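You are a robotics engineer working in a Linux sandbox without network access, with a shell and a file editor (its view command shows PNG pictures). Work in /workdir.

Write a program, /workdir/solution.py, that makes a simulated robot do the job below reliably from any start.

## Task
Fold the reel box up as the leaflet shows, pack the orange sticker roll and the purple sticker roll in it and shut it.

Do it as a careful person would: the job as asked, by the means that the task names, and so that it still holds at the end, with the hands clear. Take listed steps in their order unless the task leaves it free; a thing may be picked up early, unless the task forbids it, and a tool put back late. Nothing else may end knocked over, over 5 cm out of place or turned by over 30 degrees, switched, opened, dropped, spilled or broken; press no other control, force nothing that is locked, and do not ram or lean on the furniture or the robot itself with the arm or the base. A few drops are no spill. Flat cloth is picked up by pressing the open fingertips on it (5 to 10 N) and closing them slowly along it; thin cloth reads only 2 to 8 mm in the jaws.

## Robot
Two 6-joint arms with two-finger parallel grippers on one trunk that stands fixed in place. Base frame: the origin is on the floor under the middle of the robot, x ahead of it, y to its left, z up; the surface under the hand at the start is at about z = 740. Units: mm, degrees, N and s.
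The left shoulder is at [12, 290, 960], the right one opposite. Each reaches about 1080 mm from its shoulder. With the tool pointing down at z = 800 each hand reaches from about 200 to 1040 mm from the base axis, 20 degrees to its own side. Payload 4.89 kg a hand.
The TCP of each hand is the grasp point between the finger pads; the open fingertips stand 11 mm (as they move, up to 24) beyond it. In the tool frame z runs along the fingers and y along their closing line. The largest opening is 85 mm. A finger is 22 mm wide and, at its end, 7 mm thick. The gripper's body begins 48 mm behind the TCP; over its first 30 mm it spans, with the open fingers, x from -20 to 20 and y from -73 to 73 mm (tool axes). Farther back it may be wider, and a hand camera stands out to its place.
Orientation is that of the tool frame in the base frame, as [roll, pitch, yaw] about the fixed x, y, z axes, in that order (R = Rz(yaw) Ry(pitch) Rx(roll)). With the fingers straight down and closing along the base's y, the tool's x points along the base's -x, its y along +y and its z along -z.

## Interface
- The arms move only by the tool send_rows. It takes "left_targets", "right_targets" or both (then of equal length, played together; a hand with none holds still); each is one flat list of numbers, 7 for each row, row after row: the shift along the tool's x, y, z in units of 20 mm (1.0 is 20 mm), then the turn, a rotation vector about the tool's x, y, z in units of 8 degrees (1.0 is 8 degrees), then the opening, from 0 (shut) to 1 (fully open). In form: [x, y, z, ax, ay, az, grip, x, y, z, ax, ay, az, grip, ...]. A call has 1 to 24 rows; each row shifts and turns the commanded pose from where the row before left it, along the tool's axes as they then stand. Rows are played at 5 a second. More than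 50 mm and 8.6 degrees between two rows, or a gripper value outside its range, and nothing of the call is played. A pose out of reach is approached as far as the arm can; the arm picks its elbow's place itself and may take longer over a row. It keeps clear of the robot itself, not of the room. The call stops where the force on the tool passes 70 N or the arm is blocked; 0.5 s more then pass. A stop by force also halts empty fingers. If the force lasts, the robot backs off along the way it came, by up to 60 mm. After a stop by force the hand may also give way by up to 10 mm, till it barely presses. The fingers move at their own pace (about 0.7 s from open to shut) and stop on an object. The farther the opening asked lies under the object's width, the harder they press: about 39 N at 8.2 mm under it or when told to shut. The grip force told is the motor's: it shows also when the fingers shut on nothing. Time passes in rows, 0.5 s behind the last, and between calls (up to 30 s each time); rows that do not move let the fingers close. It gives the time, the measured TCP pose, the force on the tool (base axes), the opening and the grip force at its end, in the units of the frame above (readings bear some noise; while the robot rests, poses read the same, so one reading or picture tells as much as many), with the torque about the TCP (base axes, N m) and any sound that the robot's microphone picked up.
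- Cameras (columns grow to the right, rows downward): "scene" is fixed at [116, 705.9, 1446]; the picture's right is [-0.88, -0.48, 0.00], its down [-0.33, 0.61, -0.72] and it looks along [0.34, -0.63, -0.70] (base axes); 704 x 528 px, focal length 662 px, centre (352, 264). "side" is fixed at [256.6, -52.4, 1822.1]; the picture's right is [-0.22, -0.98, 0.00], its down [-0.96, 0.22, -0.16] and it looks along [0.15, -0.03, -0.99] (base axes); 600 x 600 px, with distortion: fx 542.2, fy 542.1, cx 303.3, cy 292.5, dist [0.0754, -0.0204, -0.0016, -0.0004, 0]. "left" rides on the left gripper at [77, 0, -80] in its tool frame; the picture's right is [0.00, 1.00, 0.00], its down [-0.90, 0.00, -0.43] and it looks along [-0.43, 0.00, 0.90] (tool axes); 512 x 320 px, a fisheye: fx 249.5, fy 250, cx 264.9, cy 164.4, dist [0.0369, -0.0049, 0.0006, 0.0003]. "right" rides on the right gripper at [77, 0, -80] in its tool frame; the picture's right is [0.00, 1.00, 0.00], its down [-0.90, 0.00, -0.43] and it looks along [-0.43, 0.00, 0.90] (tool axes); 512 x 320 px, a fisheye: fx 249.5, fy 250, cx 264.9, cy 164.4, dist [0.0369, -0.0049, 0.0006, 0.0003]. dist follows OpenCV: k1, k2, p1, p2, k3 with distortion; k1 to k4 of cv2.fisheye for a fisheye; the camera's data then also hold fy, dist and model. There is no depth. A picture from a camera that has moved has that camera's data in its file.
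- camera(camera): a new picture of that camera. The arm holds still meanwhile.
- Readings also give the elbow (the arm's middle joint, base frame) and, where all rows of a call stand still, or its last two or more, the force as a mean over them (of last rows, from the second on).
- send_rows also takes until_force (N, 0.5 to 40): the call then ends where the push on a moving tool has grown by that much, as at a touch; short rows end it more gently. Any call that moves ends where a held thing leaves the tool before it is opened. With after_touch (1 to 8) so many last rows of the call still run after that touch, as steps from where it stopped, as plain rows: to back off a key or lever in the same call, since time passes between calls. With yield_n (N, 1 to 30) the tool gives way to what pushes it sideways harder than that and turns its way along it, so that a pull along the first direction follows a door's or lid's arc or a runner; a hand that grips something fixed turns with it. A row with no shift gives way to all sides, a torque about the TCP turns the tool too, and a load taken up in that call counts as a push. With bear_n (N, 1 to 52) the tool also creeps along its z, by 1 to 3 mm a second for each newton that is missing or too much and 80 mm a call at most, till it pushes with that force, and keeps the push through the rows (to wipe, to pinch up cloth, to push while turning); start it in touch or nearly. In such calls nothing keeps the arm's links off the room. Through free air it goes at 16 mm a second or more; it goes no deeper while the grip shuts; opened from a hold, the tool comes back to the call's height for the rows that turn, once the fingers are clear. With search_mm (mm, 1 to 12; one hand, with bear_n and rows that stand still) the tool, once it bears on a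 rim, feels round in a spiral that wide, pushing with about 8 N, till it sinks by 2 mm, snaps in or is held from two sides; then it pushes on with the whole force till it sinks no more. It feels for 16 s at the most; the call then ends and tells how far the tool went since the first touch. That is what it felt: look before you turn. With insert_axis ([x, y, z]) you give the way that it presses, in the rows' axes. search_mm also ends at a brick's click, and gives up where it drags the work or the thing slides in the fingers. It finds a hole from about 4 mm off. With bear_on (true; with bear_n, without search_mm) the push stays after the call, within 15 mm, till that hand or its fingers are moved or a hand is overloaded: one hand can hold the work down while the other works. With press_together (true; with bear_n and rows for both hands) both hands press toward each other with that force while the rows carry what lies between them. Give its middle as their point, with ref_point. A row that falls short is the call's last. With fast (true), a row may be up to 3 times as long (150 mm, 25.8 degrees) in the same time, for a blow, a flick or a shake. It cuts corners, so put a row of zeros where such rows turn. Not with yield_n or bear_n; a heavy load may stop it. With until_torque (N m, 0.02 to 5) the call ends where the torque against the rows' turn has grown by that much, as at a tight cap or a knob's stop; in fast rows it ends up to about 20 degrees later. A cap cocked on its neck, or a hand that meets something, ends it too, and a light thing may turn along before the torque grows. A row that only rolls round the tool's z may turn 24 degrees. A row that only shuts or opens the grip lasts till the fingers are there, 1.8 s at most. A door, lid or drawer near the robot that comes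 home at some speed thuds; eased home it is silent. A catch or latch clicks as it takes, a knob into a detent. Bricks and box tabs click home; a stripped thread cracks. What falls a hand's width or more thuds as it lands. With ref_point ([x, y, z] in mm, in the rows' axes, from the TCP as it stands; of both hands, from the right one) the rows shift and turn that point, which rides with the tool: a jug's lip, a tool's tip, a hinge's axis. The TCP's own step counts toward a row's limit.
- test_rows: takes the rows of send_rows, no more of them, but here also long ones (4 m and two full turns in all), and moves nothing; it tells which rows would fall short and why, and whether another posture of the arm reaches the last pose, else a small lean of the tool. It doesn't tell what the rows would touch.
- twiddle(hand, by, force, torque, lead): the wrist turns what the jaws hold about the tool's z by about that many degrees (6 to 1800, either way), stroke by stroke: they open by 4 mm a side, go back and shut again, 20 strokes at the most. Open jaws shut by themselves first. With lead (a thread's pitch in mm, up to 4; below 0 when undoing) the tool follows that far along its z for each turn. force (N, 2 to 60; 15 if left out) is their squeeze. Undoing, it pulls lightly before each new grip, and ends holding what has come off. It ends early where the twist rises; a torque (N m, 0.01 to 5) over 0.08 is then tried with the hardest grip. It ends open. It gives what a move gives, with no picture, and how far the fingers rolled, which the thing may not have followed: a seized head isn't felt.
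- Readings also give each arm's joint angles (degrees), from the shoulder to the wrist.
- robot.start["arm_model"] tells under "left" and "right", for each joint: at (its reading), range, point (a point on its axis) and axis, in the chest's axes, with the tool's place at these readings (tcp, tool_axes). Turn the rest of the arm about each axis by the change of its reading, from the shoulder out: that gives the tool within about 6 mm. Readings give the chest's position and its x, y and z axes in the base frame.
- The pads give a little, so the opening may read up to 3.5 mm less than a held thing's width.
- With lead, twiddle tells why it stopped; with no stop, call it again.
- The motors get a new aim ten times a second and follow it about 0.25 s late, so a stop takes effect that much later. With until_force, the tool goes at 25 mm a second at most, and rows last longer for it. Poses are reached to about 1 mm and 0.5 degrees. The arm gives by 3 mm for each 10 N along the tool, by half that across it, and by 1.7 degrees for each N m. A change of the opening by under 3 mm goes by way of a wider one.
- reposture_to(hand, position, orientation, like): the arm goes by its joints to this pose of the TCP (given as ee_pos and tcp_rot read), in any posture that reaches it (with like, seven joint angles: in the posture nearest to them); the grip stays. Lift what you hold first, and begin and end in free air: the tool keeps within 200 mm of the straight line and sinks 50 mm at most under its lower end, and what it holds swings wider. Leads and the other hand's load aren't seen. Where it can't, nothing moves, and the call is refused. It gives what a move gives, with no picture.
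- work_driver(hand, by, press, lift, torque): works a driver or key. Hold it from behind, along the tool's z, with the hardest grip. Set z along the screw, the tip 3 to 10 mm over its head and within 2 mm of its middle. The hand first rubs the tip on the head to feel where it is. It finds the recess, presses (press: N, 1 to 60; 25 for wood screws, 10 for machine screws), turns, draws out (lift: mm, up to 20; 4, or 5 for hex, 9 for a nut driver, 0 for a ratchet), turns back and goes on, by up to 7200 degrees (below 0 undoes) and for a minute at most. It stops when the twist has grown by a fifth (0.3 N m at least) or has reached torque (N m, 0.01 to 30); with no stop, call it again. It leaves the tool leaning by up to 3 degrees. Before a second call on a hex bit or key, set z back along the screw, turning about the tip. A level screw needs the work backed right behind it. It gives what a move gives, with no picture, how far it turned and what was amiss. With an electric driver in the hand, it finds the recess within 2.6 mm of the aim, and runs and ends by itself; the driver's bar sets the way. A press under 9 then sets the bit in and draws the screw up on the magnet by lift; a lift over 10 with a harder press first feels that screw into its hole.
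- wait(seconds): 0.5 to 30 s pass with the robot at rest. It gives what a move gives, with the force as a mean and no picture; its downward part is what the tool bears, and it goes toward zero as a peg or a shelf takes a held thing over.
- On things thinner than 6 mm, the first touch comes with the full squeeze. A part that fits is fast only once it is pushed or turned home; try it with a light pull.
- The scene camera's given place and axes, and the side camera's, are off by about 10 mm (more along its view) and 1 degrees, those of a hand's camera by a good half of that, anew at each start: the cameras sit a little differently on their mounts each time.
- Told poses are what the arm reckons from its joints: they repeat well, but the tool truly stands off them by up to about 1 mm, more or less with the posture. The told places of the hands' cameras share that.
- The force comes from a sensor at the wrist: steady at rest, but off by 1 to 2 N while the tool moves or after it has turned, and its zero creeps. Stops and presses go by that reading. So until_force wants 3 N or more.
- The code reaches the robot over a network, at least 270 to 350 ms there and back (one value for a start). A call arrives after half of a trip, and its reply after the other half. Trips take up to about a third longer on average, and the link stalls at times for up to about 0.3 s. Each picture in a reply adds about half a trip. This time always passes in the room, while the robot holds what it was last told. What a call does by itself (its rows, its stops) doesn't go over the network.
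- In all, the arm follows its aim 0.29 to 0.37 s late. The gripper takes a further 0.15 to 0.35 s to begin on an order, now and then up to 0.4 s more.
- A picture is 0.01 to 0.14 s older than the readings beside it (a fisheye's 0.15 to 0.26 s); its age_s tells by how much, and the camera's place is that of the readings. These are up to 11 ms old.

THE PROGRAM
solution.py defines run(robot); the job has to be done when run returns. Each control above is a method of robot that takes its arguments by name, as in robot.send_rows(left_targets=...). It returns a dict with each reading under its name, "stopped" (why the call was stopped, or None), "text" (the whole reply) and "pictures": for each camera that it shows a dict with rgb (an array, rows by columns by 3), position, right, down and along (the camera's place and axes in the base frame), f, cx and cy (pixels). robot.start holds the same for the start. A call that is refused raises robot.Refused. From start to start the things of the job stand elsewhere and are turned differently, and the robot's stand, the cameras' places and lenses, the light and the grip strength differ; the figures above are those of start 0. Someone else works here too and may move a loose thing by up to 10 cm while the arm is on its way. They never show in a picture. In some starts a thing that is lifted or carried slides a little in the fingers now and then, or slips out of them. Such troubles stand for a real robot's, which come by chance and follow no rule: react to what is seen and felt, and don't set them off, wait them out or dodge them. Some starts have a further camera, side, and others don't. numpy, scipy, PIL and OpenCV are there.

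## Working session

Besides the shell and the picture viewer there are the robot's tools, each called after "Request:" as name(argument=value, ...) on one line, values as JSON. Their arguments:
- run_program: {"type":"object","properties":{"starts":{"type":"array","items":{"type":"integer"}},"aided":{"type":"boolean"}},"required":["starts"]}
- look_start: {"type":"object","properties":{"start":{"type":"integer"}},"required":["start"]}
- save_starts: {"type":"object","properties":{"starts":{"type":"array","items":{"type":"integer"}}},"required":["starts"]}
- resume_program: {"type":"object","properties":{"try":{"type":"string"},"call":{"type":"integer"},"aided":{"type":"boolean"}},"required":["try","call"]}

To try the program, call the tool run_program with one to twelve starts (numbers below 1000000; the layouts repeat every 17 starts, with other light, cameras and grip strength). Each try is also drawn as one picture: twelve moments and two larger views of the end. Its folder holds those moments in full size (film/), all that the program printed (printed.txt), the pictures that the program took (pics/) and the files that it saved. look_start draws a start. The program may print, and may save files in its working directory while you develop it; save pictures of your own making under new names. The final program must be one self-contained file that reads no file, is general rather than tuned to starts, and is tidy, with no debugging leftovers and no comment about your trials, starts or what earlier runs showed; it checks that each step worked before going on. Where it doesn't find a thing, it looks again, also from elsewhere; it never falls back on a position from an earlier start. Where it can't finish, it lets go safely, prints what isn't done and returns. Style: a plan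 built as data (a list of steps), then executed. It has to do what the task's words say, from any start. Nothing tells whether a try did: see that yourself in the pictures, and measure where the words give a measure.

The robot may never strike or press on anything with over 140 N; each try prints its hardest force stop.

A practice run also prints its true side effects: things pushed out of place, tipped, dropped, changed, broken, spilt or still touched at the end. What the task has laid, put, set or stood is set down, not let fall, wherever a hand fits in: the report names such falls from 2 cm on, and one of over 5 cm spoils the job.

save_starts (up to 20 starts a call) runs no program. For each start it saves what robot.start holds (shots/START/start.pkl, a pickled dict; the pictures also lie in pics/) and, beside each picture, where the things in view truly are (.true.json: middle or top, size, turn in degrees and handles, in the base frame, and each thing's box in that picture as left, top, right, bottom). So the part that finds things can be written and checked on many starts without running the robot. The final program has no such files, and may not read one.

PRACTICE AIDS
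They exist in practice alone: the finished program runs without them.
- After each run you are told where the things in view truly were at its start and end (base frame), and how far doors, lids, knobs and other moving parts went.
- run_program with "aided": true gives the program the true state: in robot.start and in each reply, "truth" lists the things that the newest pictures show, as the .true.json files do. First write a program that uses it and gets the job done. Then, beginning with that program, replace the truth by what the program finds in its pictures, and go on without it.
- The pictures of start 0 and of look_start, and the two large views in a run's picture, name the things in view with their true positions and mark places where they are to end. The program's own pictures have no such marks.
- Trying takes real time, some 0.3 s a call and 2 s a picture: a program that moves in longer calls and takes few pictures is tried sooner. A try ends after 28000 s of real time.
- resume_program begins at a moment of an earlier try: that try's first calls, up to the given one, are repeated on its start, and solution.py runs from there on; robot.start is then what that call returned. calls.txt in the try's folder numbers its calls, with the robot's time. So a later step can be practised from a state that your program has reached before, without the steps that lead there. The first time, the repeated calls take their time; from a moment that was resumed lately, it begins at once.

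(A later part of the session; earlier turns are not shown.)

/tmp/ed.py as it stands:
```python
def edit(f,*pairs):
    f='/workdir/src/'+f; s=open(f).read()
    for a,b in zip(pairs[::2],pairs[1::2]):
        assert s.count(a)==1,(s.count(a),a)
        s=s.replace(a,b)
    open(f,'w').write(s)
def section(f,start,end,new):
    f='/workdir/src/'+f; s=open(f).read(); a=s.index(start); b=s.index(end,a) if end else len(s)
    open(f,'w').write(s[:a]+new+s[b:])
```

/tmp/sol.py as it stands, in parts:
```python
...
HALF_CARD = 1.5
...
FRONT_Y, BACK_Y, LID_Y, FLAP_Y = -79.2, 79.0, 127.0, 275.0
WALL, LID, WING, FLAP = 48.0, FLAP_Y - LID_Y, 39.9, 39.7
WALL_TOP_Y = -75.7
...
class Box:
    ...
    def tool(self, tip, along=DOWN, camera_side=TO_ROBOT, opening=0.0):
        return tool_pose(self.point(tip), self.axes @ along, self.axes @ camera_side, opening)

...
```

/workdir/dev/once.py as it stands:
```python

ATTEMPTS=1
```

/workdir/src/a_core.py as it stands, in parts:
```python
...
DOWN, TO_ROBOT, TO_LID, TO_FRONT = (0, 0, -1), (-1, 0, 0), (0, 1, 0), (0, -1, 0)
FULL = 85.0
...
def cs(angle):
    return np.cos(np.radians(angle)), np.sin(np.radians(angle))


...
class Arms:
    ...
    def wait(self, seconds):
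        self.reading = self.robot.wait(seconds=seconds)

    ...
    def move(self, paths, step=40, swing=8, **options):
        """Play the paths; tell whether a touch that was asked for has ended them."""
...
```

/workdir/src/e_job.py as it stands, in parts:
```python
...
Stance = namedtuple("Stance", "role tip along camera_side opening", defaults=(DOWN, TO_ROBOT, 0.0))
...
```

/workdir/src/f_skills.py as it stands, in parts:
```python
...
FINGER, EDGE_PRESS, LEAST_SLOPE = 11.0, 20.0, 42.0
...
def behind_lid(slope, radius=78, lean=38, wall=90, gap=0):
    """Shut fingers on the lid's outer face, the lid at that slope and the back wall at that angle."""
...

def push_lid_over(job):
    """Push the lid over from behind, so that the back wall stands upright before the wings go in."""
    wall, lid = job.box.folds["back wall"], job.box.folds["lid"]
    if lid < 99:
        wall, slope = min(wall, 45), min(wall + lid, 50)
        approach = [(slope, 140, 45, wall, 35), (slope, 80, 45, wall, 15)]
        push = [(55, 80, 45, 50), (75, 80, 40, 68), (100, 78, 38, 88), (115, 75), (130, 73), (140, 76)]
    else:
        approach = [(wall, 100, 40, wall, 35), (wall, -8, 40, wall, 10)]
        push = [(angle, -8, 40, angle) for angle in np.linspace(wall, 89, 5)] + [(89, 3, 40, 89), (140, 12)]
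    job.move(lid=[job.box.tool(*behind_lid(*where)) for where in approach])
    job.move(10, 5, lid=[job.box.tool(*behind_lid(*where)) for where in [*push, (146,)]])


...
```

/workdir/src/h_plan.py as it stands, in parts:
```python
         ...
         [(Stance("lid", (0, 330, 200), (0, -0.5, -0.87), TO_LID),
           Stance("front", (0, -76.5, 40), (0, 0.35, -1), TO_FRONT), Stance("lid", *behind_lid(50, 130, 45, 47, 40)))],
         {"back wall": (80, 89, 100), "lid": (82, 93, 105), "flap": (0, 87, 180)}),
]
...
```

```bash
cd /workdir; tail -n +7 runs/064_start53/log.txt | cut -c1-200
```

```text
     378 l [ -2.  184.2  78.8] e[-1.8 -0.6  0.5] F[-0.  1. -1.] w0 
     379 l [ -1.7 164.5  95.3] e[-1.6 -0.2  0.2] F[ 1.  1. -1.] w0 
     380 l [ -1.  127.1 116.1] e[-0.9 -0.4  0.2] F[-0.  1. -1.] w0 
     381 l [ -1.4  77.  120.1] e[-1.3 -0.2  0.3] F[-1.  1. -1.] w0 l=47 bw=65
     382 l [ -1.6  57.1 111.7] e[-1.5 -0.2  0.4] F[ 0.  1. -1.] w0 l=54 bw=70
     383 l [ -1.4  41.5 100.3] e[-1.4 -0.3  0.7] F[-0.  1. -0.] w0 l=59 bw=77 lbe=93
     384 l [-2.  29.8 93. ] e[-1.9 -0.6  0.3] F[ 1.  1. -0.] w0 l=60 bw=83 lbe=92
     385 l [-1.3 24.8 89.3] e[-1.3  0.1  0.5] F[0. 1. 0.] w0 l=62 bw=86
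     386 r [ -0.1 -77.2  58. ] e[-0.2 -1.5  0. ] F[ 2. -3. -2.] w0 l=60
     387 r [  -0.9 -129.7   60. ] e[-0.9  0.3  0. ] F[ 1. -1. -0.] w0 lf=53 l=62 llw=97
     388 r [  -0.1 -140.5  140.4] e[-0.  -0.5  0.4] F[ 1. -1. -1.] w0 
     389 l [-1.3 21.1 84.4] e[-1.3 -0.1  0.4] F[ 0.  1. -0.] w0 l=66 bw=87
     392 r [  0.  -97.9 122.5] e[ 0.1 -0.1 -0. ] F[-0. -1.  0.] w0 box=(586, 92)
     393 r [ -0.5 -89.   98.2] e[-0.5 -0.2  0.1] F[ 1. -0.  0.] w0 lf=56 l=67
     394 r [ -0.6 -84.9  94.4] e[-0.5 -0.3 -0.1] F[ 1. -1.  1.] w0 lf=62 l=69 bw=84 box=(585, 92)
     395 r [ -1.  -77.4  91.7] e[-0.9 -0.2  0.5] F[ 1. -2.  0.] w0 lf=72 l=70 lbe=90 box=(585, 93)
     396 r [ -0.1 -68.   89.8] e[-0.1 -0.5  0.2] F[ 0. -1.  0.] w0 lf=69 l=72 bw=85 lbe=89 box=(582, 101)
     397 r [ -0.9 -78.8  56.4] e[-0.9  0.2  0.4] F[ 1.  0. -1.] w0 l [-1.4 11.  64.7] e[-1.3 -0.6  0.8] F[-0.  0.  1.] w0 lf=48 l=85 bw=89 lbe=90 box=(580, 105)
     398 r [ -0.7 -90.3  60.3] e[-0.7 -0.3  0.3] F[ 1.  0. -1.] w0 
     399 r [  -0.7 -130.    90.1] e[-0.7  0.   0.1] F[ 0. -0. -1.] w0 
     400 l [-1.3 10.1 62. ] e[-1.2 -0.3  2.1] F[-1.  0.  4.] w0 lf=36 l=86 bw=90
     401 l [-1.4  9.6 60.5] e[-1.3  0.2  4. ] F[-2.  2.  9.] w0 lf=25 l=87
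     403 l [-1.3 16.9 78.1] e[-1.2 -0.3  0.9] F[-0.  0. -1.] w0 lf=39 l=78 bw=86
     404 l [-1.1 17.1 90.4] e[-1.  -0.   0.4] F[ 1.  1. -1.] w0 l=71 bw=84 rs=91 lbe=89
  look q0.98 [580.4 104.1  21.7] [ 0.4 -0.9 -0.3] bw=49/52 l=56/52 f=36/39
Trouble with 'shut the lid': the back wall stands at 49 degrees
Not done: shut the lid
```

```bash
cd /workdir && cp -r src src_v2 && python3 - <<'EOF'
import sys; sys.path.insert(0,'/tmp')
from ed import *
section('f_skills.py','def push_lid_over(job):',None,'''def over_hinge(slope, gap=0, tilt=9, opening=FULL):
    """Open fingers, one on the lid at that slope and one that far behind the back wall.

    With another tilt or opening the finger on the lid stays where it is.
    """
    (cos, sin), (lean_cos, lean_sin) = cs(slope), cs(180 - slope + tilt)
    radius = (FULL * cs(189 - slope)[0] + HALF_CARD * (sin - 1) - gap) / -cos
    tip = (0, BACK_Y + radius * cos + HALF_CARD * sin + opening / 2 * lean_cos,
           WALL + HALF_CARD * (1 - cos) + radius * sin - opening / 2 * lean_sin)
    return tip, (0, -lean_sin, -lean_cos), TO_ROBOT, opening


def push_lid_over(job):
    """Push the lid over from behind; then spread the fingers, so that one of them backs the box."""
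    def poses(stance, *rows):
        return [job.box.tool(*stance(*row)) for row in rows]

    wall = min(job.box.folds["back wall"], 45)
    slope = min(wall + job.box.folds["lid"], 50)
    job.move(lid=poses(behind_lid, (slope, 140, 45, wall, 35), (slope, 80, 45, wall, 15)))
    job.move(10, 5, lid=poses(behind_lid, (55, 80, 45, 50), (75, 80, 40, 68), (100, 76, 38, 88),
                              (115, 70), (130, 66), (142, 66)))
    job.move(lid=poses(over_hinge, (142, 5, 0, 0), *((142, 5, -6, opening) for opening in range(0, 86, 5))))
    job.move(5, 3, lid=poses(over_hinge, (142, 5), (146, 3)))


def shut(job, worker):
    """Push the lid over, bend the flap in, guide it behind the front wall and press the lid down."""
    def press(*slopes):
        return [job.box.tool(*over_hinge(slope)) for slope in slopes]

    def guide(y, z):
        return job.box.tool((0, y, z), (0, cs(15)[1], -cs(15)[0]), TO_FRONT)

    def on_flap(slope, angle, depth, gap=0):
        (cos, sin), (flap_cos, flap_sin), off = cs(slope), cs(slope + angle), HALF_CARD + gap
        return guide(BACK_Y + LID * cos + depth * flap_cos + off * flap_sin - FINGER * cs(15)[0],
                     WALL + HALF_CARD + LID * sin + depth * flap_sin - off * flap_cos - FINGER * cs(15)[1])

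    push_lid_over(job)
    job.move(front=[guide(WALL_TOP_Y, 58), guide(-130, 60), guide(-130, 130)])
    job.move(4, lid=press(152), front=[on_flap(152, 35, 32, 15)])
    job.move(6, front=[on_flap(152, angle, depth) for angle, depth in ((65, 32), (75, 31), (90, 29), (108, 27))])
    job.move(4, front=[on_flap(slope, 108, 26) for slope in (157, 162, 166)] + [guide(y, 56) for y in (-76, -78, -80)],
             lid=press(157, 162, 166, 169, 172, 174))
    job.move(10, front=[guide(-90, 60), guide(-130, 90)])
    job.move(2, lid=press(178, 181.3))
    job.arms.wait(2)
    job.move(lid=[job.box.tool(*over_hinge(170, 15))])
''')
edit('h_plan.py','''Stance("front", (0, -76.5, 40), (0, 0.35, -1), TO_FRONT), Stance("lid", *behind_lid(50, 130, 45, 47, 40)))],''',
'''Stance("front", (0, -76.5, 40), (0, 0.35, -1), TO_FRONT),
           Stance("lid", *behind_lid(50, 130, 45, 47, 40)), Stance("lid", *over_hinge(174)))],''')
EOF
python3 build.py resume 060_start53 371 -- dev/verbose.py dev/once.py
```

```text
1511 lines
```

Request:
resume_program(try="060_start53", call=371, aided=true)

```text
start 53: the program ran to its end; ended at 826 s after 23 calls; force stops 0; side effects: none; picture: runs/065_start53/film.png
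truly, at the start (base frame, mm): reel box middle [644.0, 143.0, 741.0], turned 30.0 degrees; sticker roll middle [796.0, -81.0, 750.0], turned -159.0 degrees; reel box inside top [644.0, 144.0, 743.0], turned 30.0 degrees; sticker roll middle [866.0, -169.0, 750.0], turned 114.0 degrees; reel box back wall middle [593.0, 232.0, 741.0], turned to -0.0 degrees (shut 90.0, open 0.0); reel box lid middle [544.0, 317.0, 741.0], turned to -0.0 degrees (shut 90.0, open 0.0); reel box left back ear middle [508.0, 183.0, 741.0], turned to 0.0 degrees (shut 90.0, open 0.0); reel box left lid wing middle [466.0, 276.0, 741.0], turned to 0.0 degrees (shut 90.0, open 0.0); reel box right back ear middle [678.0, 281.0, 741.0], turned to 0.0 degrees (shut 90.0, open 0.0); reel box right lid wing middle [618.0, 364.0, 741.0], turned to 0.0 degrees (shut 90.0, open 0.0); reel box lid flap middle [497.0, 398.0, 741.0], turned to 0.0 degrees (shut 90.0, open 0.0); reel box left side middle [560.0, 94.0, 741.0], turned to -0.0 degrees (shut 90.0, open 0.0); reel box right side middle [729.0, 192.0, 741.0], turned to -0.0 degrees (shut 90.0, open 0.0); reel box front wall middle [696.0, 54.0, 741.0], turned to -0.0 degrees (shut 90.0, open 0.0); reel box left front ear middle [612.0, 3.0, 741.0], turned to -0.0 degrees (shut 90.0, open 0.0); reel box right front ear middle [782.0, 101.0, 741.0], turned to -0.0 degrees (shut 90.0, open 0.0)
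truly, at the end (base frame, mm): reel box middle [587.0, 87.0, 741.0], turned 22.0 degrees; sticker roll middle [607.0, 109.0, 753.0], turned -138.0 degrees; reel box inside top [587.0, 89.0, 743.0], turned 22.0 degrees; sticker roll middle [566.0, 65.0, 753.0], turned 135.0 degrees; reel box wall top middle [616.0, 17.0, 790.0], turned to 87.0 degrees (shut 90.0, open 0.0); reel box lid middle [585.0, 94.0, 789.0], turned to 92.8 degrees (shut 90.0, open 0.0); reel box lid flap middle [612.0, 24.0, 769.0], turned to 86.8 degrees (shut 90.0, open 0.0); reel box front wall middle [617.0, 14.0, 766.0], turned to 89.4 degrees (shut 90.0, open 0.0); reel box inner wall middle [614.0, 20.0, 766.0], turned to 92.2 degrees (shut 90.0, open 0.0); reel box right lid wing middle [648.0, 116.0, 771.0], turned to 97.2 degrees (shut 90.0, open 0.0); reel box left lid wing middle [523.0, 66.0, 771.0], turned to 96.9 degrees (shut 90.0, open 0.0); reel box right side middle [655.0, 115.0, 766.0], turned to 91.5 degrees (shut 90.0, open 0.0); reel box back wall middle [557.0, 162.0, 766.0], turned to 87.4 degrees (shut 90.0, open 0.0); reel box left side middle [519.0, 60.0, 766.0], turned to 90.0 degrees (shut 90.0, open 0.0); reel box left back ear middle [515.0, 140.0, 765.0], turned to 89.4 degrees (shut 90.0, open 0.0); leaflet middle [951.0, 222.0, 873.0], turned -82.0 degrees
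truly, parts that move: reel box back wall turns from 90 (shut) to 0 (open) degrees: -0 at the start, -0 to 88.4 on the way, 87.4 at the end; reel box lid turns from 90 (shut) to 0 (open) degrees: -0 at the start, -0 to 92.8 on the way, 92.8 at the end; reel box left back ear turns from 90 (shut) to 0 (open) degrees: 0 at the start, 0 to 92.5 on the way, 89.4 at the end; reel box left lid wing turns from 90 (shut) to 0 (open) degrees: 0 at the start, 0 to 97.7 on the way, 96.9 at the end; reel box right back ear turns from 90 (shut) to 0 (open) degrees: 0 at the start, 0 to 90.4 on the way, 89.5 at the end; reel box right lid wing turns from 90 (shut) to 0 (open) degrees: 0 at the start, 0 to 97.5 on the way, 97.2 at the end; reel box lid flap turns from 90 (shut) to 0 (open) degrees: 0 at the start, 0 to 101.6 on the way, 86.8 at the end; reel box left side turns from 90 (shut) to 0 (open) degrees: -0 at the start, -0 to 90 on the way, 90 at the end
The box is folded, packed and shut.
```

```bash
cd /workdir; tail -n +6 runs/065_start53/log.txt | cut -c1-200
```

```text
     377 l [ -2.  184.6  79.1] e[-1.9 -0.2  0.8] F[ 0.  0. -1.] w0 
     378 l [-1.9 36.4 85.5] e[-1.7 -0.1  1. ] F[ 0.  1. -0.] w0 l=63 llw=97 bw=83
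     380 l [-1.5 63.3 70.2] e[-1.5 -0.2  0.9] F[ 3. -3.  4.] w85 l=62 bw=82
     381 l [-1.7 52.1 62.6] e[-1.7 -0.4  1.3] F[ 3. -2.  3.] w85 l=61 bw=86 box=(586, 92)
     382 r [  -0.3 -130.8  129.9] e[-0.3 -0.8 -0.1] F[ 0. -0. -1.] w0 l=62
     383 l [-0.6 46.4 61.9] e[-0.6 -0.2  0.9] F[ 3. -3.  3.] w85 r [ -0.2 -96.5 128.9] e[-0.2 -0.5  0.3] F[-1. -1.  0.] w0 l=63 bw=88 box=(586, 90)
     384 r [  0.1 -69.6  90.5] e[ 0.  -1.1  0.7] F[ 1. -2.  0.] w0 lf=102 l=65 bw=86
     385 r [ -0.7 -80.7  56.6] e[-0.7 -0.7  0.6] F[ 1. -1. -1.] w0 l [-1.6 39.3 50.5] e[-1.5 -0.1  1.7] F[ 2. -1.  6.] w86 lf=92 l=85 bw=87 lbe=91 box=(586, 89)
     386 r [   0.  -130.1   91. ] e[-0.  -0.1  1. ] F[ 1.  0. -1.] w0 lf=91 l=86 lbe=90 box=(587, 88)
     387 l [-1.1 38.3 44.1] e[-1.1 -0.   0.5] F[ 2. -2.  5.] w85 lf=87 l=93 rlw=97 lbe=89 box=(587, 87)
     389 l [-1.  54.8 49.1] e[-1.  -0.6  0.5] F[ 2. -2.  3.] w85 
     390 l [-1.9 55.3 90.6] e[-1.9  0.   0.4] F[ 2. -2.  3.] w85 
  look q0.99 [587.   87.   21.6] [-0.  -0.  -0.4] bw=88/87 l=87/93 f=90/87
Done: shut the lid
The box is folded, packed and shut.
```

```bash
cd /workdir && ls && wc -l src/*.py && cat build.py && cat src/h_plan.py
```

```text
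__pycache__
build.py
cams.py
dev
geo.py
lg.sh
mk.sh
mont.py
pics
rect.py
runs
shots
sm.sh
solution.py
src
src_v1
src_v2
start0
  225 src/a_core.py
  100 src/b_box.py
  157 src/c_see.py
   97 src/d_room.py
  259 src/e_job.py
  318 src/f_skills.py
  150 src/g_pack.py
  115 src/h_plan.py
 1421 total
import sys,glob,base64,zlib,py_compile
# build.py final | dev [stop] | resume RUN CALL [stop] ; extra files after --
a=sys.argv[1:]; extra=a[a.index('--')+1:] if '--' in a else []; a=a[:a.index('--')] if '--' in a else a
s=''.join(open(f).read() for f in sorted(glob.glob('src/*.py')))
if a[0]!='final':
    res=None; call=0
    if a[0]=='resume':
        call=int(a[2]); res=base64.b64encode(zlib.compress(open(glob.glob(f'runs/{a[1]}*/state_{call}.pkl')[0],'rb').read())).decode(); a=a[2:]
    s+=f'\nRESUME={res!r}\nCALL0={call}\nSTOP={a[1] if len(a)>1 else 0}\n'+open('dev/hook.py').read()+''.join(open(f).read() for f in extra)
open('solution.py','w').write(s); py_compile.compile('solution.py',doraise=True); print(len(s.split('\n')),'lines')


# -------------------------------------------------------------------------- plan

TOUCH = 3.0


def holding(role, x, y, z=-10, lean=(0, 0.45), camera_side=None):
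    """Shut fingers that press the box down, the hand leaning to its own side."""
    return Stance(role, (x, y, z), (lean[0], -lean[1] * OWN_SIDE[role][1], -1), camera_side or OWN_SIDE[role])


def steadying(role):
    """Open fingers that press down the flat end of the blank on the hand's own side."""
    way = OWN_SIDE[role][1]
    return Stance(role, (0, 220 if role == "lid" else -155, -7), (0, -0.3 * way, -1), OWN_SIDE[role], FULL)


def side_step(side):
    sign = SIGN[side]
    ways = [(Stance(role, (137 * sign, 0, TOUCH)),
             holding(OTHER[role], -40 * sign, 0, -10, (0.2 * sign, 0.45), TO_ROBOT),
             Stance(role, (45 * sign, 0, 36))) for role in ("front", "lid")]
    ears = {f"{side} {end} ear": (-80, -35, 30) for end in ("front", "back")}
    return Step("sides", f"fold up the {side} side", fold_side, (side,), ways,
                {f"{side} side": (80, 91, 110), **ears})


def ear_step(side, end):
    way = 1 if end == "back" else -1
    ways = [(Stance(role, (126 * SIGN[side], 116 * way, 25)), steadying(OTHER[role]),
             Stance(role, ear_spot(side, way, 20))) for role in (("lid", "front") if way > 0 else ("front",))]
    return Step("ears", f"fold in the {side} {end} ear", fold_ear, (side, way), ways,
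                {f"{side} {end} ear": (70, 90, 140), f"{side} side": (60, 86, 110)})


def square_step(side):
    ways = [(Stance(role, (112 * SIGN[side], 0, 35)), steadying(OTHER[role])) for role in ("front", "lid")]
    return Step("squaring", f"set the {side} side upright", square_side, (side,), ways, {f"{side} side": (84, 91, 105)})


def lift_step(wall, role, top, folds):
    end = OWN_SIDE[role][1]
    ways = [(Stance(role, *at_wall_edge(sign, end, 0, -4, TOUCH)),
             holding(OTHER[role], -20 * sign, 45 * end, -10, (0.2 * sign, 0.3)),
             Stance(role, *at_wall_edge(sign, end, top))) for sign in (1, -1)]
    return Step(f"{wall} edge", f"lift the {wall} off the table", lift_wall, (top,), ways, folds)


def wing_step(side):
    way = (Stance("lid", *at_flap(38, 4, 40, 90)), Stance("front", *by_wing(side, WING + 15, 10)),
           Stance("lid", *at_flap(38, 4, 0, -20)))
    return Step("wings", f"fold in the {side} wing", fold_wing, (side,), [way],
                {f"{side} wing": (85, 93, 115), "back wall": (20, 38, 70), "lid": (-15, 0, 35)})


PLAN = [
    Step("survey", "find the blank and the rolls", find_things),
    side_step("far"),
    side_step("near"),
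    ear_step("far", "front"),
    ear_step("near", "front"),
    ear_step("far", "back"),
    ear_step("near", "back"),
    square_step("far"),
    square_step("near"),
    lift_step("front wall", "front", 54, {"front wall": (14, 22, 95)}),
    Step("front wall", "fold up the front wall", raise_front, (),
         [(Stance("front", (0, -198, 5), DOWN, TO_FRONT), holding("lid", 0, 30))],
         {"front wall": (35, 52, 95), "wall top": (10, 40, 100), "inner wall": (-25, 5, 60)}),
    Step("inner wall", "roll the inner wall over and click its tabs in", roll_over, (),
         [(Stance("front", *astride(-210, 65, 20)), holding("lid", 0, 30))],
         {"front wall": (82, 90, 100), "wall top": (60, 90, 130), "inner wall": (60, 90, 130)}),
    lift_step("back wall", "lid", 66, {"back wall": (11, 18, 70), "lid": (-20, -3, 20)}),
    Step("back wall", "stand the back wall up", raise_back, (),
         [(Stance("lid", *at_flap(18, 24, 40, 90)), holding("front", 0, 10, -7), Stance("lid", *at_flap(88, 15, 0)))],
         {"back wall": (26, 38, 70), "lid": (-15, 0, 35), "flap": (-20, 0, 30)}),
    wing_step("far"),
    wing_step("near"),
    Step("flap", "fold in the flap", fold_flap, (),
         [(Stance("lid", *at_flap(38, 4, 40, 90)), holding("front", 0, 0, -7), Stance("lid", *at_flap(38, 95, 0)))],
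         {"flap": (35, 50, 80), "back wall": (20, 38, 70), "lid": (-15, 0, 35)}),
    Step("orange", "pack the orange roll", pack, ("orange",)),
    Step("purple", "pack the purple roll", pack, ("purple",)),
    Step("contents", "see that both rolls lie well in the box", pack, ("orange", "purple")),
    Step("lid", "shut the lid", shut, (),
         [(Stance("lid", (0, 330, 200), (0, -0.5, -0.87), TO_LID),
           Stance("front", (0, -76.5, 40), (0, 0.35, -1), TO_FRONT),
           Stance("lid", *behind_lid(50, 130, 45, 47, 40)), Stance("lid", *over_hinge(174)))],
         {"back wall": (80, 89, 100), "lid": (82, 93, 105), "flap": (0, 87, 180)}),
]
ATTEMPTS = 5


def run(robot):
    """Work through the plan; of the steps of one stage, those that have room go first."""
    job, steps = Job(robot), list(PLAN)
    while steps:
        peers = [step for step in steps if step.stage == steps[0].stage]
        if len(peers) > 1:
            steps[:len(peers)] = sorted(peers, key=lambda step: -min(job.margin(step)[0], 0))
        for attempt in range(ATTEMPTS):
            try:
                if attempt and job.room and job.room.clear is not None:
                    job.look({name: job.box.folds[name] for name in steps[0].folds})
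                job.perform(steps, 12 * attempt)
                print("Done:", steps.pop(0).name)
                break
            except (Trouble, robot.Refused) as trouble:
                print(f"Trouble with '{steps[0].name}': {trouble}")
                job.let_go()
        else:
            print("Not done:", "; ".join(step.name for step in steps))
            return
    print("The box is folded, packed and shut.")
```

```bash
cd /workdir && cat src/a_core.py src/b_box.py
```

```text
"""Fold the reel box from its flat blank, pack two sticker rolls in it and shut it.

Lengths are in mm, angles in degrees, forces in N.  The box frame has its origin on
the table under the middle of the base panel: x points to the side away from the
robot, y toward the lid and z up.  The lid hand is the one on the lid's side, the
front hand the other.
"""
import re
from collections import Counter, namedtuple
from contextlib import suppress

import cv2
import numpy as np
from scipy.optimize import least_squares
from scipy.spatial.transform import Rotation

TABLE = 740.0
HANDS = ("left", "right")
SHOULDER = {"left": np.array([60.0, 420.0]), "right": np.array([60.0, -420.0])}
SHOULDER_Z, UPPER_ARM, FOREARM, NEAREST = 960.0, 425.0, 392.0, 275.0
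WRIST, WRIST_ASIDE, WRIST_AHEAD = 266.0, 134.0, 100.0
DOWN, TO_ROBOT, TO_LID, TO_FRONT = (0, 0, -1), (-1, 0, 0), (0, 1, 0), (0, -1, 0)
FULL = 85.0
ROW_UNITS = np.array([20, 20, 20, 8, 8, 8])
Pose = namedtuple("Pose", "place axes opening")


class Trouble(Exception):
    """A step has not gone as planned."""


def cs(angle):
    return np.cos(np.radians(angle)), np.sin(np.radians(angle))


def unit(vector):
    return vector / np.linalg.norm(vector, axis=-1, keepdims=True)


def turn(axis, angle):
    return Rotation.from_rotvec(unit(axis) * np.radians(angle)).as_matrix()


def tip_reach(opening):
    """How far the fingertips stand beyond the TCP at this opening."""
    return np.sqrt(57.5 ** 2 - (opening / 2 - 5.7) ** 2) - 33


def tool_pose(tip, along=DOWN, camera_side=TO_ROBOT, opening=0.0):
    """The pose that puts the middle between the fingertips at tip (base frame)."""
    z = unit(along)
    x = unit(camera_side - z * np.dot(camera_side, z))
    return Pose(np.asarray(tip, float) - z * tip_reach(opening),
                np.column_stack([x, np.cross(z, x), z]), opening)


def tip_of(pose):
    return pose.place + pose.axes[:, 2] * tip_reach(pose.opening)


def change(start, end):
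    """The shift and the turn from one pose to another, in the axes of the first."""
    return np.concatenate([(end.place - start.place) @ start.axes,
                           Rotation.from_matrix(start.axes.T @ end.axes).as_rotvec(degrees=True)])


def between(start, end, share):
    spin = Rotation.from_rotvec(share * change(start, end)[3:], degrees=True).as_matrix()
    return Pose(start.place + share * (end.place - start.place), start.axes @ spin, end.opening)


def arm_joints(hand, tips, along):
    """The shoulder, the wrist's bend, its middle and the elbow's axis, for a tool along that way at tips."""
    side, wrist = 1 if hand == "left" else -1, tips - WRIST * np.asarray(along)
    x, y = (wrist[..., :2] - SHOULDER[hand]).T
    heading = np.arctan2(y, x) + side * np.arcsin(WRIST_ASIDE / np.maximum(np.hypot(x, y), WRIST_ASIDE))
    across = np.stack([-np.sin(heading), np.cos(heading), 0 * heading], axis=-1)
    shoulder = (*SHOULDER[hand], SHOULDER_Z) - side * WRIST_ASIDE * across
    return shoulder, wrist - WRIST_AHEAD * unit(np.cross(along, across)), wrist, across


def reach_margin(hand, tips, along):
    """How far inside the arm's reach these fingertip places lie, for a tool along that way."""
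    shoulder, bend, wrist, _ = arm_joints(hand, tips, along)
    return np.min([np.linalg.norm(wrist[..., :2] - SHOULDER[hand], axis=-1) - NEAREST, wrist[..., 0] - 200,
                   UPPER_ARM + FOREARM - np.linalg.norm(bend - shoulder, axis=-1)], axis=0)


def arm_line(hand, tips, along, camera_side):
    """Points along an arm for each of many tool poses: two on the hand, then the wrist, three on the upper arm."""
    shoulder, bend, wrist, across = arm_joints(hand, tips, along)
    outward = across if hand == "left" else -across
    length = np.linalg.norm(bend - shoulder, axis=1, keepdims=True)
    cos = np.minimum((UPPER_ARM ** 2 - FOREARM ** 2 + length ** 2) / (2 * length * UPPER_ARM), 1)
    to_elbow = unit(bend - shoulder) * cos + np.cross(unit(bend - shoulder), across) * np.sqrt(1 - cos ** 2)
    forearm = bend + WRIST_ASIDE * outward
    return np.array([tips - 104 * along, tips - 104 * along + 60 * camera_side, wrist + 60 * along,
                     *np.linspace(wrist, bend, 3), *np.linspace(bend, forearm, 3)[1:],
                     forearm - 70 * np.cross(across, (0, 0, 1)),
                     *(shoulder - 16 * outward + reach * to_elbow for reach in (0, 100, 200))])


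def arm_gap(one, other):
    """How much room two such arms leave between them; the hands themselves may come close."""
    radii = np.repeat([55, 61, 85], [2, 7, 3])
    needed = np.add.outer(radii, radii)
    needed[:2, :-3] = needed[:-3, :2] = 0
    return np.min(np.linalg.norm(one[:, None] - other, axis=-1) - needed[..., None], axis=(0, 1))


def within_reach(hand, tip):
    """The place nearest to tip, at its height, that the hand reaches with ease."""
    out = tip[:2] - SHOULDER[hand]
    farthest = np.sqrt((UPPER_ARM + FOREARM - 20) ** 2 - (tip[2] + WRIST - SHOULDER_Z) ** 2) + WRIST_AHEAD
    x, y = SHOULDER[hand] + unit(out) * np.clip(np.linalg.norm(out), NEAREST + 25, farthest)
    return np.array([max(x, 260), y, tip[2]])


# ------------------------------------------------------------------------- arms

class Arms:
    """Plays absolute poses as the robot's relative rows and keeps its readings."""

    def __init__(self, robot):
        self.robot = robot
        self.reading = robot.start
        self.clicks = 0
        self.aim = {hand: self.measured(hand, min(self.width(hand), FULL)) for hand in HANDS}

    def measured(self, hand, opening):
        axes = Rotation.from_euler("xyz", self.reading[hand + "_tcp_rot"], degrees=True)
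        return Pose(np.array(self.reading[hand + "_ee_pos"], float), axes.as_matrix(), opening)

    def width(self, hand):
        return self.reading[hand + "_grip_width"]

    def holds(self, hand):
        return self.width(hand) > 1.5 and self.reading[hand + "_grasp_force"] > 5

    def force(self, hand):
        return np.array(self.reading[hand + "_force"], float)

    def tip(self, hand):
        return tip_of(self.measured(hand, self.width(hand)))

    def adopt(self, hand, share=1.0):
        """Count further rows from where the hand is measured to be, wholly or in part."""
        self.aim[hand] = between(self.aim[hand], self.measured(hand, self.aim[hand].opening), share)

    def shifted(self, hand, shift=(0, 0, 0), opening=None):
        aim = self.aim[hand]
        return Pose(aim.place + shift, aim.axes, aim.opening if opening is None else opening)

    def wait(self, seconds):
        self.reading = self.robot.wait(seconds=seconds)

    def picture(self, camera):
        return self.robot.camera(camera=camera)["pictures"][camera]

    def stations(self, paths, step, swing):
        """The hands' poses, row by row, on their way through the paths in time with each other."""
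        stations, last = [], self.aim
        for i in range(max(map(len, paths.values()))):
            goal = {hand: path[min(i, len(path) - 1)] for hand, path in paths.items()}
            sizes = [np.linalg.norm(np.reshape(change(last[hand], goal[hand]), (2, 3)), axis=1) / (step, swing)
                     for hand in paths]
            count = max(int(np.ceil(np.max(sizes) - 1e-6)), 1)
            stations += [{hand: between(last[hand], goal[hand], k / count) for hand in paths}
                         for k in range(1, count + 1)]
            last = goal
        return stations

    def move(self, paths, step=40, swing=8, **options):
        """Play the paths; tell whether a touch that was asked for has ended them."""
        stations = self.stations(paths, step, swing)
        while stations:
            batch, targets = stations[:24], {}
            for hand in paths:
                poses = [self.aim[hand]] + [station[hand] for station in batch]
                targets[hand + "_targets"] = [
                    float(value) for start, end in zip(poses, poses[1:])
                    for value in (*change(start, end) / ROW_UNITS, end.opening / FULL)]
            self.reading = self.robot.send_rows(**targets, **options)
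            self.clicks += self.reading["text"].count("click")
            why = self.reading["stopped"]
            if not why:
                self.aim.update(batch[-1])
                stations = stations[24:]
                if "leant on" in self.reading["text"]:
                    raise Trouble("an arm touches something")
                continue
            row = re.search(r"row (\d+)", why)
            done = min(int(row[1]), len(batch)) - 1 if row else 0
            reached = {**self.aim, **batch[done]}
            self.aim = {hand: self.measured(hand, reached[hand].opening) for hand in HANDS}
            if "left the tool" in why and any(hand + " hand" in why and reached[hand].opening for hand in paths):
                stations = self.stations({hand: [station[hand] for station in stations[done:]] for hand in paths},
                                         step, swing)
            elif "as was asked" in why:
                return True
            else:
                raise Trouble(why)
        return False

    def travel(self, paths):
        """Move through free air and come to rest; tell whether the hands have arrived."""
        for _ in range(3):
            self.move(paths)
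            self.wait(0.5)
            astray = {hand: path[-1:] for hand, path in paths.items() if self.astray(hand)}
            for hand in paths:
                self.adopt(hand, 1.0 if hand in astray else 0.5)
            if not astray:
                return True
            paths = astray
        return False

    def release(self, hand, opening, distance):
        """Open the fingers, then draw them back along their own length."""
        self.move({hand: [self.shifted(hand, opening=opening)] * 5})
        self.move({hand: [self.shifted(hand, -distance * self.aim[hand].axes[:, 2])]})

    def astray(self, hand):
        miss = change(self.aim[hand], self.measured(hand, 0))
        return np.linalg.norm(miss[:3]) > 3 or np.linalg.norm(miss[3:]) > 1.7


# -------------------------------------------------------------------------- box

Panel = namedtuple("Panel", "parent crease out outline")
HALF_CARD = 1.5
SIDE_X, EAR_Y, WING_X = 74.1, 75.7, 69.5
FRONT_Y, BACK_Y, LID_Y, FLAP_Y = -79.2, 79.0, 127.0, 275.0
WALL, LID, WING, FLAP = 48.0, FLAP_Y - LID_Y, 39.9, 39.7
WALL_TOP_Y = -75.7


def blank_panels():
    """The flat blank: each panel's parent, a point of its crease, its way out and its outline."""
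    def whole(*half):
        return [*half, *((-x, y) for x, y in reversed(half))]

    panels = {
        "base": Panel(None, (0, 0), (0, 1), whole((SIDE_X, FRONT_Y), (SIDE_X, BACK_Y))),
        "front wall": Panel("base", (0, FRONT_Y), (0, -1), whole((74, FRONT_Y), (74, -127.2))),
        "wall top": Panel("front wall", (0, -127.2), (0, -1), whole((71, -127.2), (71, -134.1))),
        "inner wall": Panel("wall top", (0, -134.1), (0, -1), whole(
            (71, -134.1), (68.5, -180), (56, -180), (55, -182.9), (25, -182.9), (24, -180))),
        "back wall": Panel("base", (0, BACK_Y), (0, 1), whole((74, BACK_Y), (74, LID_Y))),
        "lid": Panel("back wall", (0, LID_Y), (0, 1), whole((70.9, LID_Y), (70.9, FLAP_Y))),
        "flap": Panel("lid", (0, FLAP_Y), (0, 1), whole((65, FLAP_Y), (53, FLAP_Y + FLAP))),
    }
    halves = {
        "side": ("base", (SIDE_X, 0), (1, 0),
                 [(SIDE_X, -EAR_Y), (122, -EAR_Y), (122, EAR_Y), (SIDE_X, EAR_Y)]),
        "front ear": ("{} side", (98, -EAR_Y), (0, -1),
                      [(75.7, -EAR_Y), (120.1, -EAR_Y), (120.1, -118), (109.2, -135.7), (75.7, -135.7)]),
        "back ear": ("{} side", (98, EAR_Y), (0, 1),
                     [(75.7, EAR_Y), (120.1, EAR_Y), (120.1, 113), (109.2, 130.9), (75.7, 130.9)]),
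        "wing": ("lid", (WING_X, 210), (1, 0),
                 [(WING_X, 132), (92, 144.5), (109.4, 177), (109.4, 253.5), (WING_X, 268)]),
    }
    for side, sign in (("far", 1), ("near", -1)):
        for name, (parent, *points, outline) in halves.items():
            crease, out, *outline = [(sign * x, y) for x, y in points + outline]
            panels[f"{side} {name}"] = Panel(parent.format(side), crease, out, outline)
    return panels


def rim_samples(outline, spacing=6):
    """Points along an outline in the card's middle plane, and the way it runs at each."""
    corners = np.column_stack([outline, np.full(len(outline), HALF_CARD)])
    points, ways = [], []
    for start, end in zip(corners, np.roll(corners, -1, axis=0)):
        count = int(np.ceil(np.linalg.norm(end - start) / spacing))
        points += [start + (end - start) * k / count for k in range(count)]
        ways += [np.zeros(3)] + [unit(end - start)] * (count - 1)
    return np.array(points), np.array(ways)


PANELS = blank_panels()
RIMS = {name: rim_samples(panel.outline) for name, panel in PANELS.items()}
RIM_ENDS = np.cumsum([len(points) for points, _ in RIMS.values()])[:-1]


class Box:
    """Where the box lies (x, y, yaw) and how far each of its creases is folded."""

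    def __init__(self, place, folds=None):
        self.place = np.array(place, float)
        self.folds = {**dict.fromkeys(PANELS, 0.0), **(folds or {})}
        self.mirror = 1 if cs(self.place[2])[0] >= 0 else -1
        self.origin = np.array([*self.place[:2], TABLE])
        self.axes = turn((0, 0, 1), self.place[2]) * (self.mirror, 1, 1)
        self.hands = dict(zip(("lid", "front"), HANDS[::self.mirror]))

    def at(self, place):
        return Box(place, self.folds)

    def folded(self, folds):
        return Box(self.place, {**self.folds, **folds})

    def point(self, local):
        return self.origin + np.asarray(local, float) @ self.axes.T

    def local(self, point):
        return (point - self.origin) @ self.axes

    def tool(self, tip, along=DOWN, camera_side=TO_ROBOT, opening=0.0):
        return tool_pose(self.point(tip), self.axes @ along, self.axes @ camera_side, opening)

    def rim(self):
        """The edge samples of all panels, their directions and their panels' normals."""
        frames, points, ways, normals = {None: (self.axes, self.origin)}, [], [], []
        for name, panel in PANELS.items():
            axes, origin = frames[panel.parent]
            if self.folds[name]:
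                fold = turn((panel.out[1], -panel.out[0], 0), self.folds[name])
                crease = np.array([*panel.crease, HALF_CARD])
                axes, origin = axes @ fold, origin + axes @ (crease - fold @ crease)
            frames[name] = axes, origin
            points.append(origin + RIMS[name][0] @ axes.T)
            ways.append(RIMS[name][1] @ axes.T)
            normals.append(np.broadcast_to(axes[:, 2], ways[-1].shape))
        return np.vstack(points), np.vstack(ways), np.vstack(normals)
```

```bash
cd /workdir && cat src/c_see.py src/d_room.py
```

```text
# ----------------------------------------------------------------------- seeing

class Camera:
    """What is learnt about a hand's camera: its colour cast and how it sits on its mount."""

    def __init__(self):
        self.table_tint = None
        self.mount = np.zeros(6)


def greenest_tint(tints):
    """The tint round which the greenest pixels cluster."""
    pale = tints.sum(axis=1)
    tint = np.median(tints[pale <= np.percentile(pale, 8)], axis=0)
    for _ in range(3):
        tint = np.median(tints[np.linalg.norm(tints - tint, axis=1) < 0.08], axis=0)
    return tint


class View:
    """A picture of a hand's camera, with its pixels sorted by colour."""

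    def __init__(self, picture, camera):
        self.camera, self.picture = camera, picture
        rgb = cv2.GaussianBlur(picture["rgb"].astype(np.float32), (0, 0), 0.8) + 4
        tint = np.log(rgb[..., ::2] / rgb[..., 1:2])
        lit = rgb.max(axis=2) > 38
        if camera.table_tint is None:
            camera.table_tint = greenest_tint(tint[lit])
        red, blue = np.moveaxis(tint - camera.table_tint, 2, 0)
        red = np.where(rgb[..., 0] > 253, np.maximum(red, 0.6), red)
        self.table = lit & (red < 0.12) & (blue < 0.15) & (red + blue < 0.2)
        self.rolls = {"orange": lit & (red > 0.55) & (blue < -0.36),
                      "purple": lit & (red > 0.35) & (blue > 0.4)}
        self.card = lit & (red > 0.26) & (blue < -0.02) & ~self.rolls["orange"]
        self.evidence = self.card.astype(np.float32) - self.table
        self.warmth = rgb[..., 0] - rgb[..., 1] * np.float32(np.exp(camera.table_tint[0] + 0.19))

    def project(self, points):
        shot, mount = self.picture, self.camera.mount
        axes = np.column_stack([shot["right"], shot["down"], shot["along"]])
        seen = ((points - np.asarray(shot["position"])) @ axes - mount[:3]) \
            @ Rotation.from_rotvec(mount[3:], degrees=True).as_matrix()
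        radius = np.hypot(seen[..., 0], seen[..., 1]) + 1e-9
        angle = np.minimum(np.arctan2(radius, seen[..., 2]), 1.6)
        scale = angle * np.polyval([*shot["dist"][::-1], 1], angle ** 2) / radius
        return seen[..., :2] * scale[..., None] * (shot["f"], shot["fy"]) + (shot["cx"], shot["cy"])

    def silhouette(self, rim_points):
        mask = np.zeros(self.card.shape, np.uint8)
        for outline in np.split(np.int32(self.project(rim_points) * 8), RIM_ENDS):
            cv2.fillPoly(mask, [outline], 1, shift=3)
        return mask

    def edges(self, box, reach):
        """Pair the box's outline against the table with edges seen within reach pixels.

        Gives the samples' indices, the card faces they lie on, the outward directions,
        the pixels seen, and how many samples the picture speaks against.
        """
        points, ways, normals = box.rim()
        mask, centre = self.silhouette(points), self.project(points)
        across = (self.project(points + ways) - centre)[:, ::-1] * (1, -1)
        index = np.tile(np.flatnonzero(np.linalg.norm(across, axis=1) > 0.2), 2)
        out = across[index] / np.linalg.norm(across[index], axis=1)[:, None]
        out[len(index) // 2:] *= -1
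        thickness = self.project(points + normals * HALF_CARD)[index] - centre[index]
        face = np.sign(np.sum(thickness * out, axis=1))[:, None]
        start = centre[index] + face * thickness

        def profile(image, steps):
            return sample(image, start[:, None] + out[:, None] * np.reshape(steps, (1, -1, 1)))

        outline = profile(mask.astype(np.float32), [1.8, 3, 5]).max(axis=1) < 0.3
        index, face, out, start = index[outline], face[outline], out[outline], start[outline]
        steps = np.arange(-reach - 4, reach + 5)
        kind, warmth = profile(self.evidence, steps), profile(self.warmth, steps)
        slope = warmth[:, 2:-4] - warmth[:, 4:-2]
        valid = (kind[:, 1:-7] + kind[:, :-8] > 1) & (kind[:, 7:-1] + kind[:, 8:] < -1)
        best = np.argmax(valid * slope[:, 1:-1] / (1 + (steps[4:-4] / reach) ** 2), axis=1)
        before, peak, after = (slope[np.arange(len(best)), best + k] for k in range(3))
        found = valid[np.arange(len(best)), best] & (2 * peak > before + after)
        offset = best - reach + np.clip(
            (after - before) / np.maximum(4 * peak - 2 * before - 2 * after, 1e-3), -1, 1)
        against = (kind[:, reach] < -0.5) | (kind[:, -reach - 1] > 0.5)
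        seen = start + out * offset[:, None]
        return index[found], face[found], out[found], seen[found], int(against.sum())


def sample(image, pixels):
    if not pixels.size:
        return np.zeros(pixels.shape[:-1])
    return cv2.remap(image, pixels.astype(np.float32), None, cv2.INTER_LINEAR)


def overlap(views, box):
    """Card pixels less table pixels within the box's silhouette."""
    points = box.rim()[0]
    return sum(np.vdot(view.silhouette(points), view.evidence) for view in views)


def climb(score, start, steps, rounds=4):
    """Pattern search for the highest score, with steps that halve."""
    best, top = np.array(start, float), score(start)
    for step in np.outer(0.5 ** np.arange(rounds), steps):
        for _ in range(12):
            tries = best + np.vstack([np.diag(step), -np.diag(step)])
            scores = [score(values) for values in tries]
            if max(scores) <= top:
                break
            best, top = tries[np.argmax(scores)], max(scores)
    return best, top


def fit_edges(views, box, creases=(), cameras=(), reaches=(10, 5, 3), trust=20.0):
    """Fit the box's place, the given creases and the given cameras' mounts to the edges seen.

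    Gives the box and the share of its outline that agrees with the pictures.
    """
    prior = np.concatenate([box.place, [box.folds[name] for name in creases],
                            np.zeros(6 * len(cameras))])
    spread = np.concatenate([[trust, trust, trust / 2], np.full(len(creases), 15),
                             np.tile([5, 5, 5, 0.6, 0.6, 0.6], len(cameras))])
    values = np.concatenate([prior[:3 + len(creases)], *(camera.mount for camera in cameras)])

    def apply(guess):
        for camera, mount in zip(cameras, guess[3 + len(creases):].reshape(-1, 6)):
            camera.mount = mount
        return box.at(guess[:3]).folded(dict(zip(creases, guess[3:])))

    def misses(guess):
        points, _, normals = apply(guess).rim()
        return np.concatenate([
            np.sum((view.project(points[index] + face * normals[index] * HALF_CARD) - seen) * out, axis=1)
            for view, (index, face, out, seen, _) in zip(views, pairs)])

    def cost(guess):
        miss = misses(guess) / (reach / 4)
        return np.concatenate([np.sign(miss) * np.sqrt(np.log1p(miss ** 2)) / 2, (guess - prior) / spread])

    for reach in reaches:
        pairs = [view.edges(apply(values), reach) for view in views]
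        values = least_squares(cost, values, x_scale=spread, max_nfev=25).x
    agreeing = np.sum(np.abs(misses(values)) < 1.6)
    return apply(values), agreeing / (agreeing + sum(pair[-1] for pair in pairs) + 5)


def measure(views, box, creases):
    """Find how far the given creases are folded, starting from what the box expects."""
    box, _ = fit_edges(views, box)
    for name in [*creases, *creases[:-1]]:
        trials = {box.folded({name: box.folds[name] + angle}): abs(angle) for angle in range(-120, 61, 6)}
        box = max(trials, key=lambda trial: overlap(views, trial) - 0.6 * trials[trial]
                  - 300 * max(TABLE - trial.rim()[0][:, 2].min(), 0))
    return fit_edges(views, box, creases, reaches=(7, 4, 3))


# -------------------------------------------------------------------------- room

CELL, CORNER = 3.0, np.array([100.0, -800.0])
GRID = np.stack([*np.meshgrid(np.arange(CORNER[0], 1300, CELL), np.arange(CORNER[1], 1000, CELL),
                              indexing="ij"), np.full((400, 600), TABLE)], axis=-1)
TABLE_THICKNESS, ROLL_RADIUS, ROLL_HEIGHT = 30.0, 27.0, 20.0


def disc(radius):
    return cv2.getStructuringElement(cv2.MORPH_ELLIPSE, (2 * round(radius / CELL) + 1,) * 2)


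def on_grid(mask, pixels):
    return np.uint8(sample(mask.astype(np.float32), pixels) > 0.5)


def blobs(mask):
    """The outer contours of a mask's patches, the largest first."""
    contours, _ = cv2.findContours(mask, cv2.RETR_EXTERNAL, cv2.CHAIN_APPROX_NONE)
    return sorted(contours, key=cv2.contourArea, reverse=True)


def middle(contour):
    moments = cv2.moments(contour)
    return CORNER + CELL * np.array([moments["m01"], moments["m10"]]) / moments["m00"]


def distance_to(mask):
    return cv2.distanceTransform(np.uint8(mask == 0), cv2.DIST_L2, 5) * CELL


def look_up(field, points):
    cell = np.int32(np.round((points[..., :2] - CORNER) / CELL))
    return field[np.clip(cell[..., 0], 0, field.shape[0] - 1), np.clip(cell[..., 1], 0, field.shape[1] - 1)]


class Room:
    """A map of the table top: how far each place is from its edge and from what stands on it."""

    def __init__(self, views):
        bare, solid, card, rolls = np.zeros((4, *GRID.shape[:2]), np.uint8)
        for view in views:
            pixels = view.project(GRID)
            green = cv2.morphologyEx(on_grid(view.table, pixels), cv2.MORPH_OPEN, disc(6))
            bare |= green
            solid |= green & on_grid(view.table, view.project(GRID - (0, 0, TABLE_THICKNESS)))
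            card |= on_grid(view.card, pixels)
            rolls |= on_grid(view.rolls["orange"] | view.rolls["purple"], pixels)
        patches = [patch for patch in blobs(solid) if cv2.contourArea(patch) * CELL ** 2 > 10000]
        if not patches:
            raise Trouble("the table is not in sight")
        self.top = cv2.fillConvexPoly(np.zeros_like(bare), cv2.convexHull(np.vstack(patches)), 1)
        self.card = cv2.morphologyEx(card & self.top & (1 - bare), cv2.MORPH_OPEN, disc(20))
        self.unknown = self.top & (1 - bare) & (1 - cv2.dilate(rolls, disc(15)))
        self.inside = distance_to(1 - self.top) - distance_to(self.top)
        self.clear = None

    def mark_obstacles(self, box):
        """Whatever hides the table, apart from the box and the rolls, is an obstacle."""
        covered = np.zeros_like(self.top)
        for outline in np.split((box.rim()[0][:, 1::-1] - CORNER[::-1]) / CELL, RIM_ENDS):
            cv2.fillPoly(covered, [np.int32(outline)], 1)
        hidden = self.unknown & (1 - cv2.dilate(covered, disc(9)))
        self.clear = distance_to(cv2.morphologyEx(hidden, cv2.MORPH_OPEN, disc(15)))


def find_roll(views, colour, room):
    """The middle of the roll of that colour, from the view that shows it best, or None."""
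    found = []
    for view in views:
        mask = on_grid(view.rolls[colour], view.project(GRID + (0, 0, 0.85 * ROLL_HEIGHT)))
        for blob in blobs(cv2.morphologyEx(mask, cv2.MORPH_CLOSE, disc(6)))[:6]:
            hull = cv2.convexHull(blob)
            size = np.sqrt(cv2.contourArea(hull) / np.pi) * CELL
            roundness = size / (cv2.minEnclosingCircle(hull)[1] * CELL)
            if 0.75 < size / ROLL_RADIUS < 1.4 and roundness > 0.7 and look_up(room.inside, middle(hull)) > 0:
                found.append((roundness, middle(hull)))
    return max(found, key=lambda entry: entry[0])[1] if found else None


def find_box(views, box, room, turned=180):
    """The place at which the box, folded as it is and turned by that much at most, best covers the card."""
    patches = blobs(room.card)
    if not patches:
        raise Trouble("no card is in sight")
    centre = box.at((0, 0, 0)).rim()[0].mean(axis=0)

    def placed(values):
        return box.at((*(values[:2] - (turn((0, 0, 1), values[2]) @ centre)[:2]), values[2]))

    def score(values):
        return overlap(views, placed(values))

    starts = sorted(((*middle(patches[0]), box.place[2] + yaw) for yaw in range(-turned, turned, 15)), key=score)[-6:]
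    return placed(max((climb(score, start, (24, 24, 8)) for start in starts), key=lambda found: found[1])[0])
```

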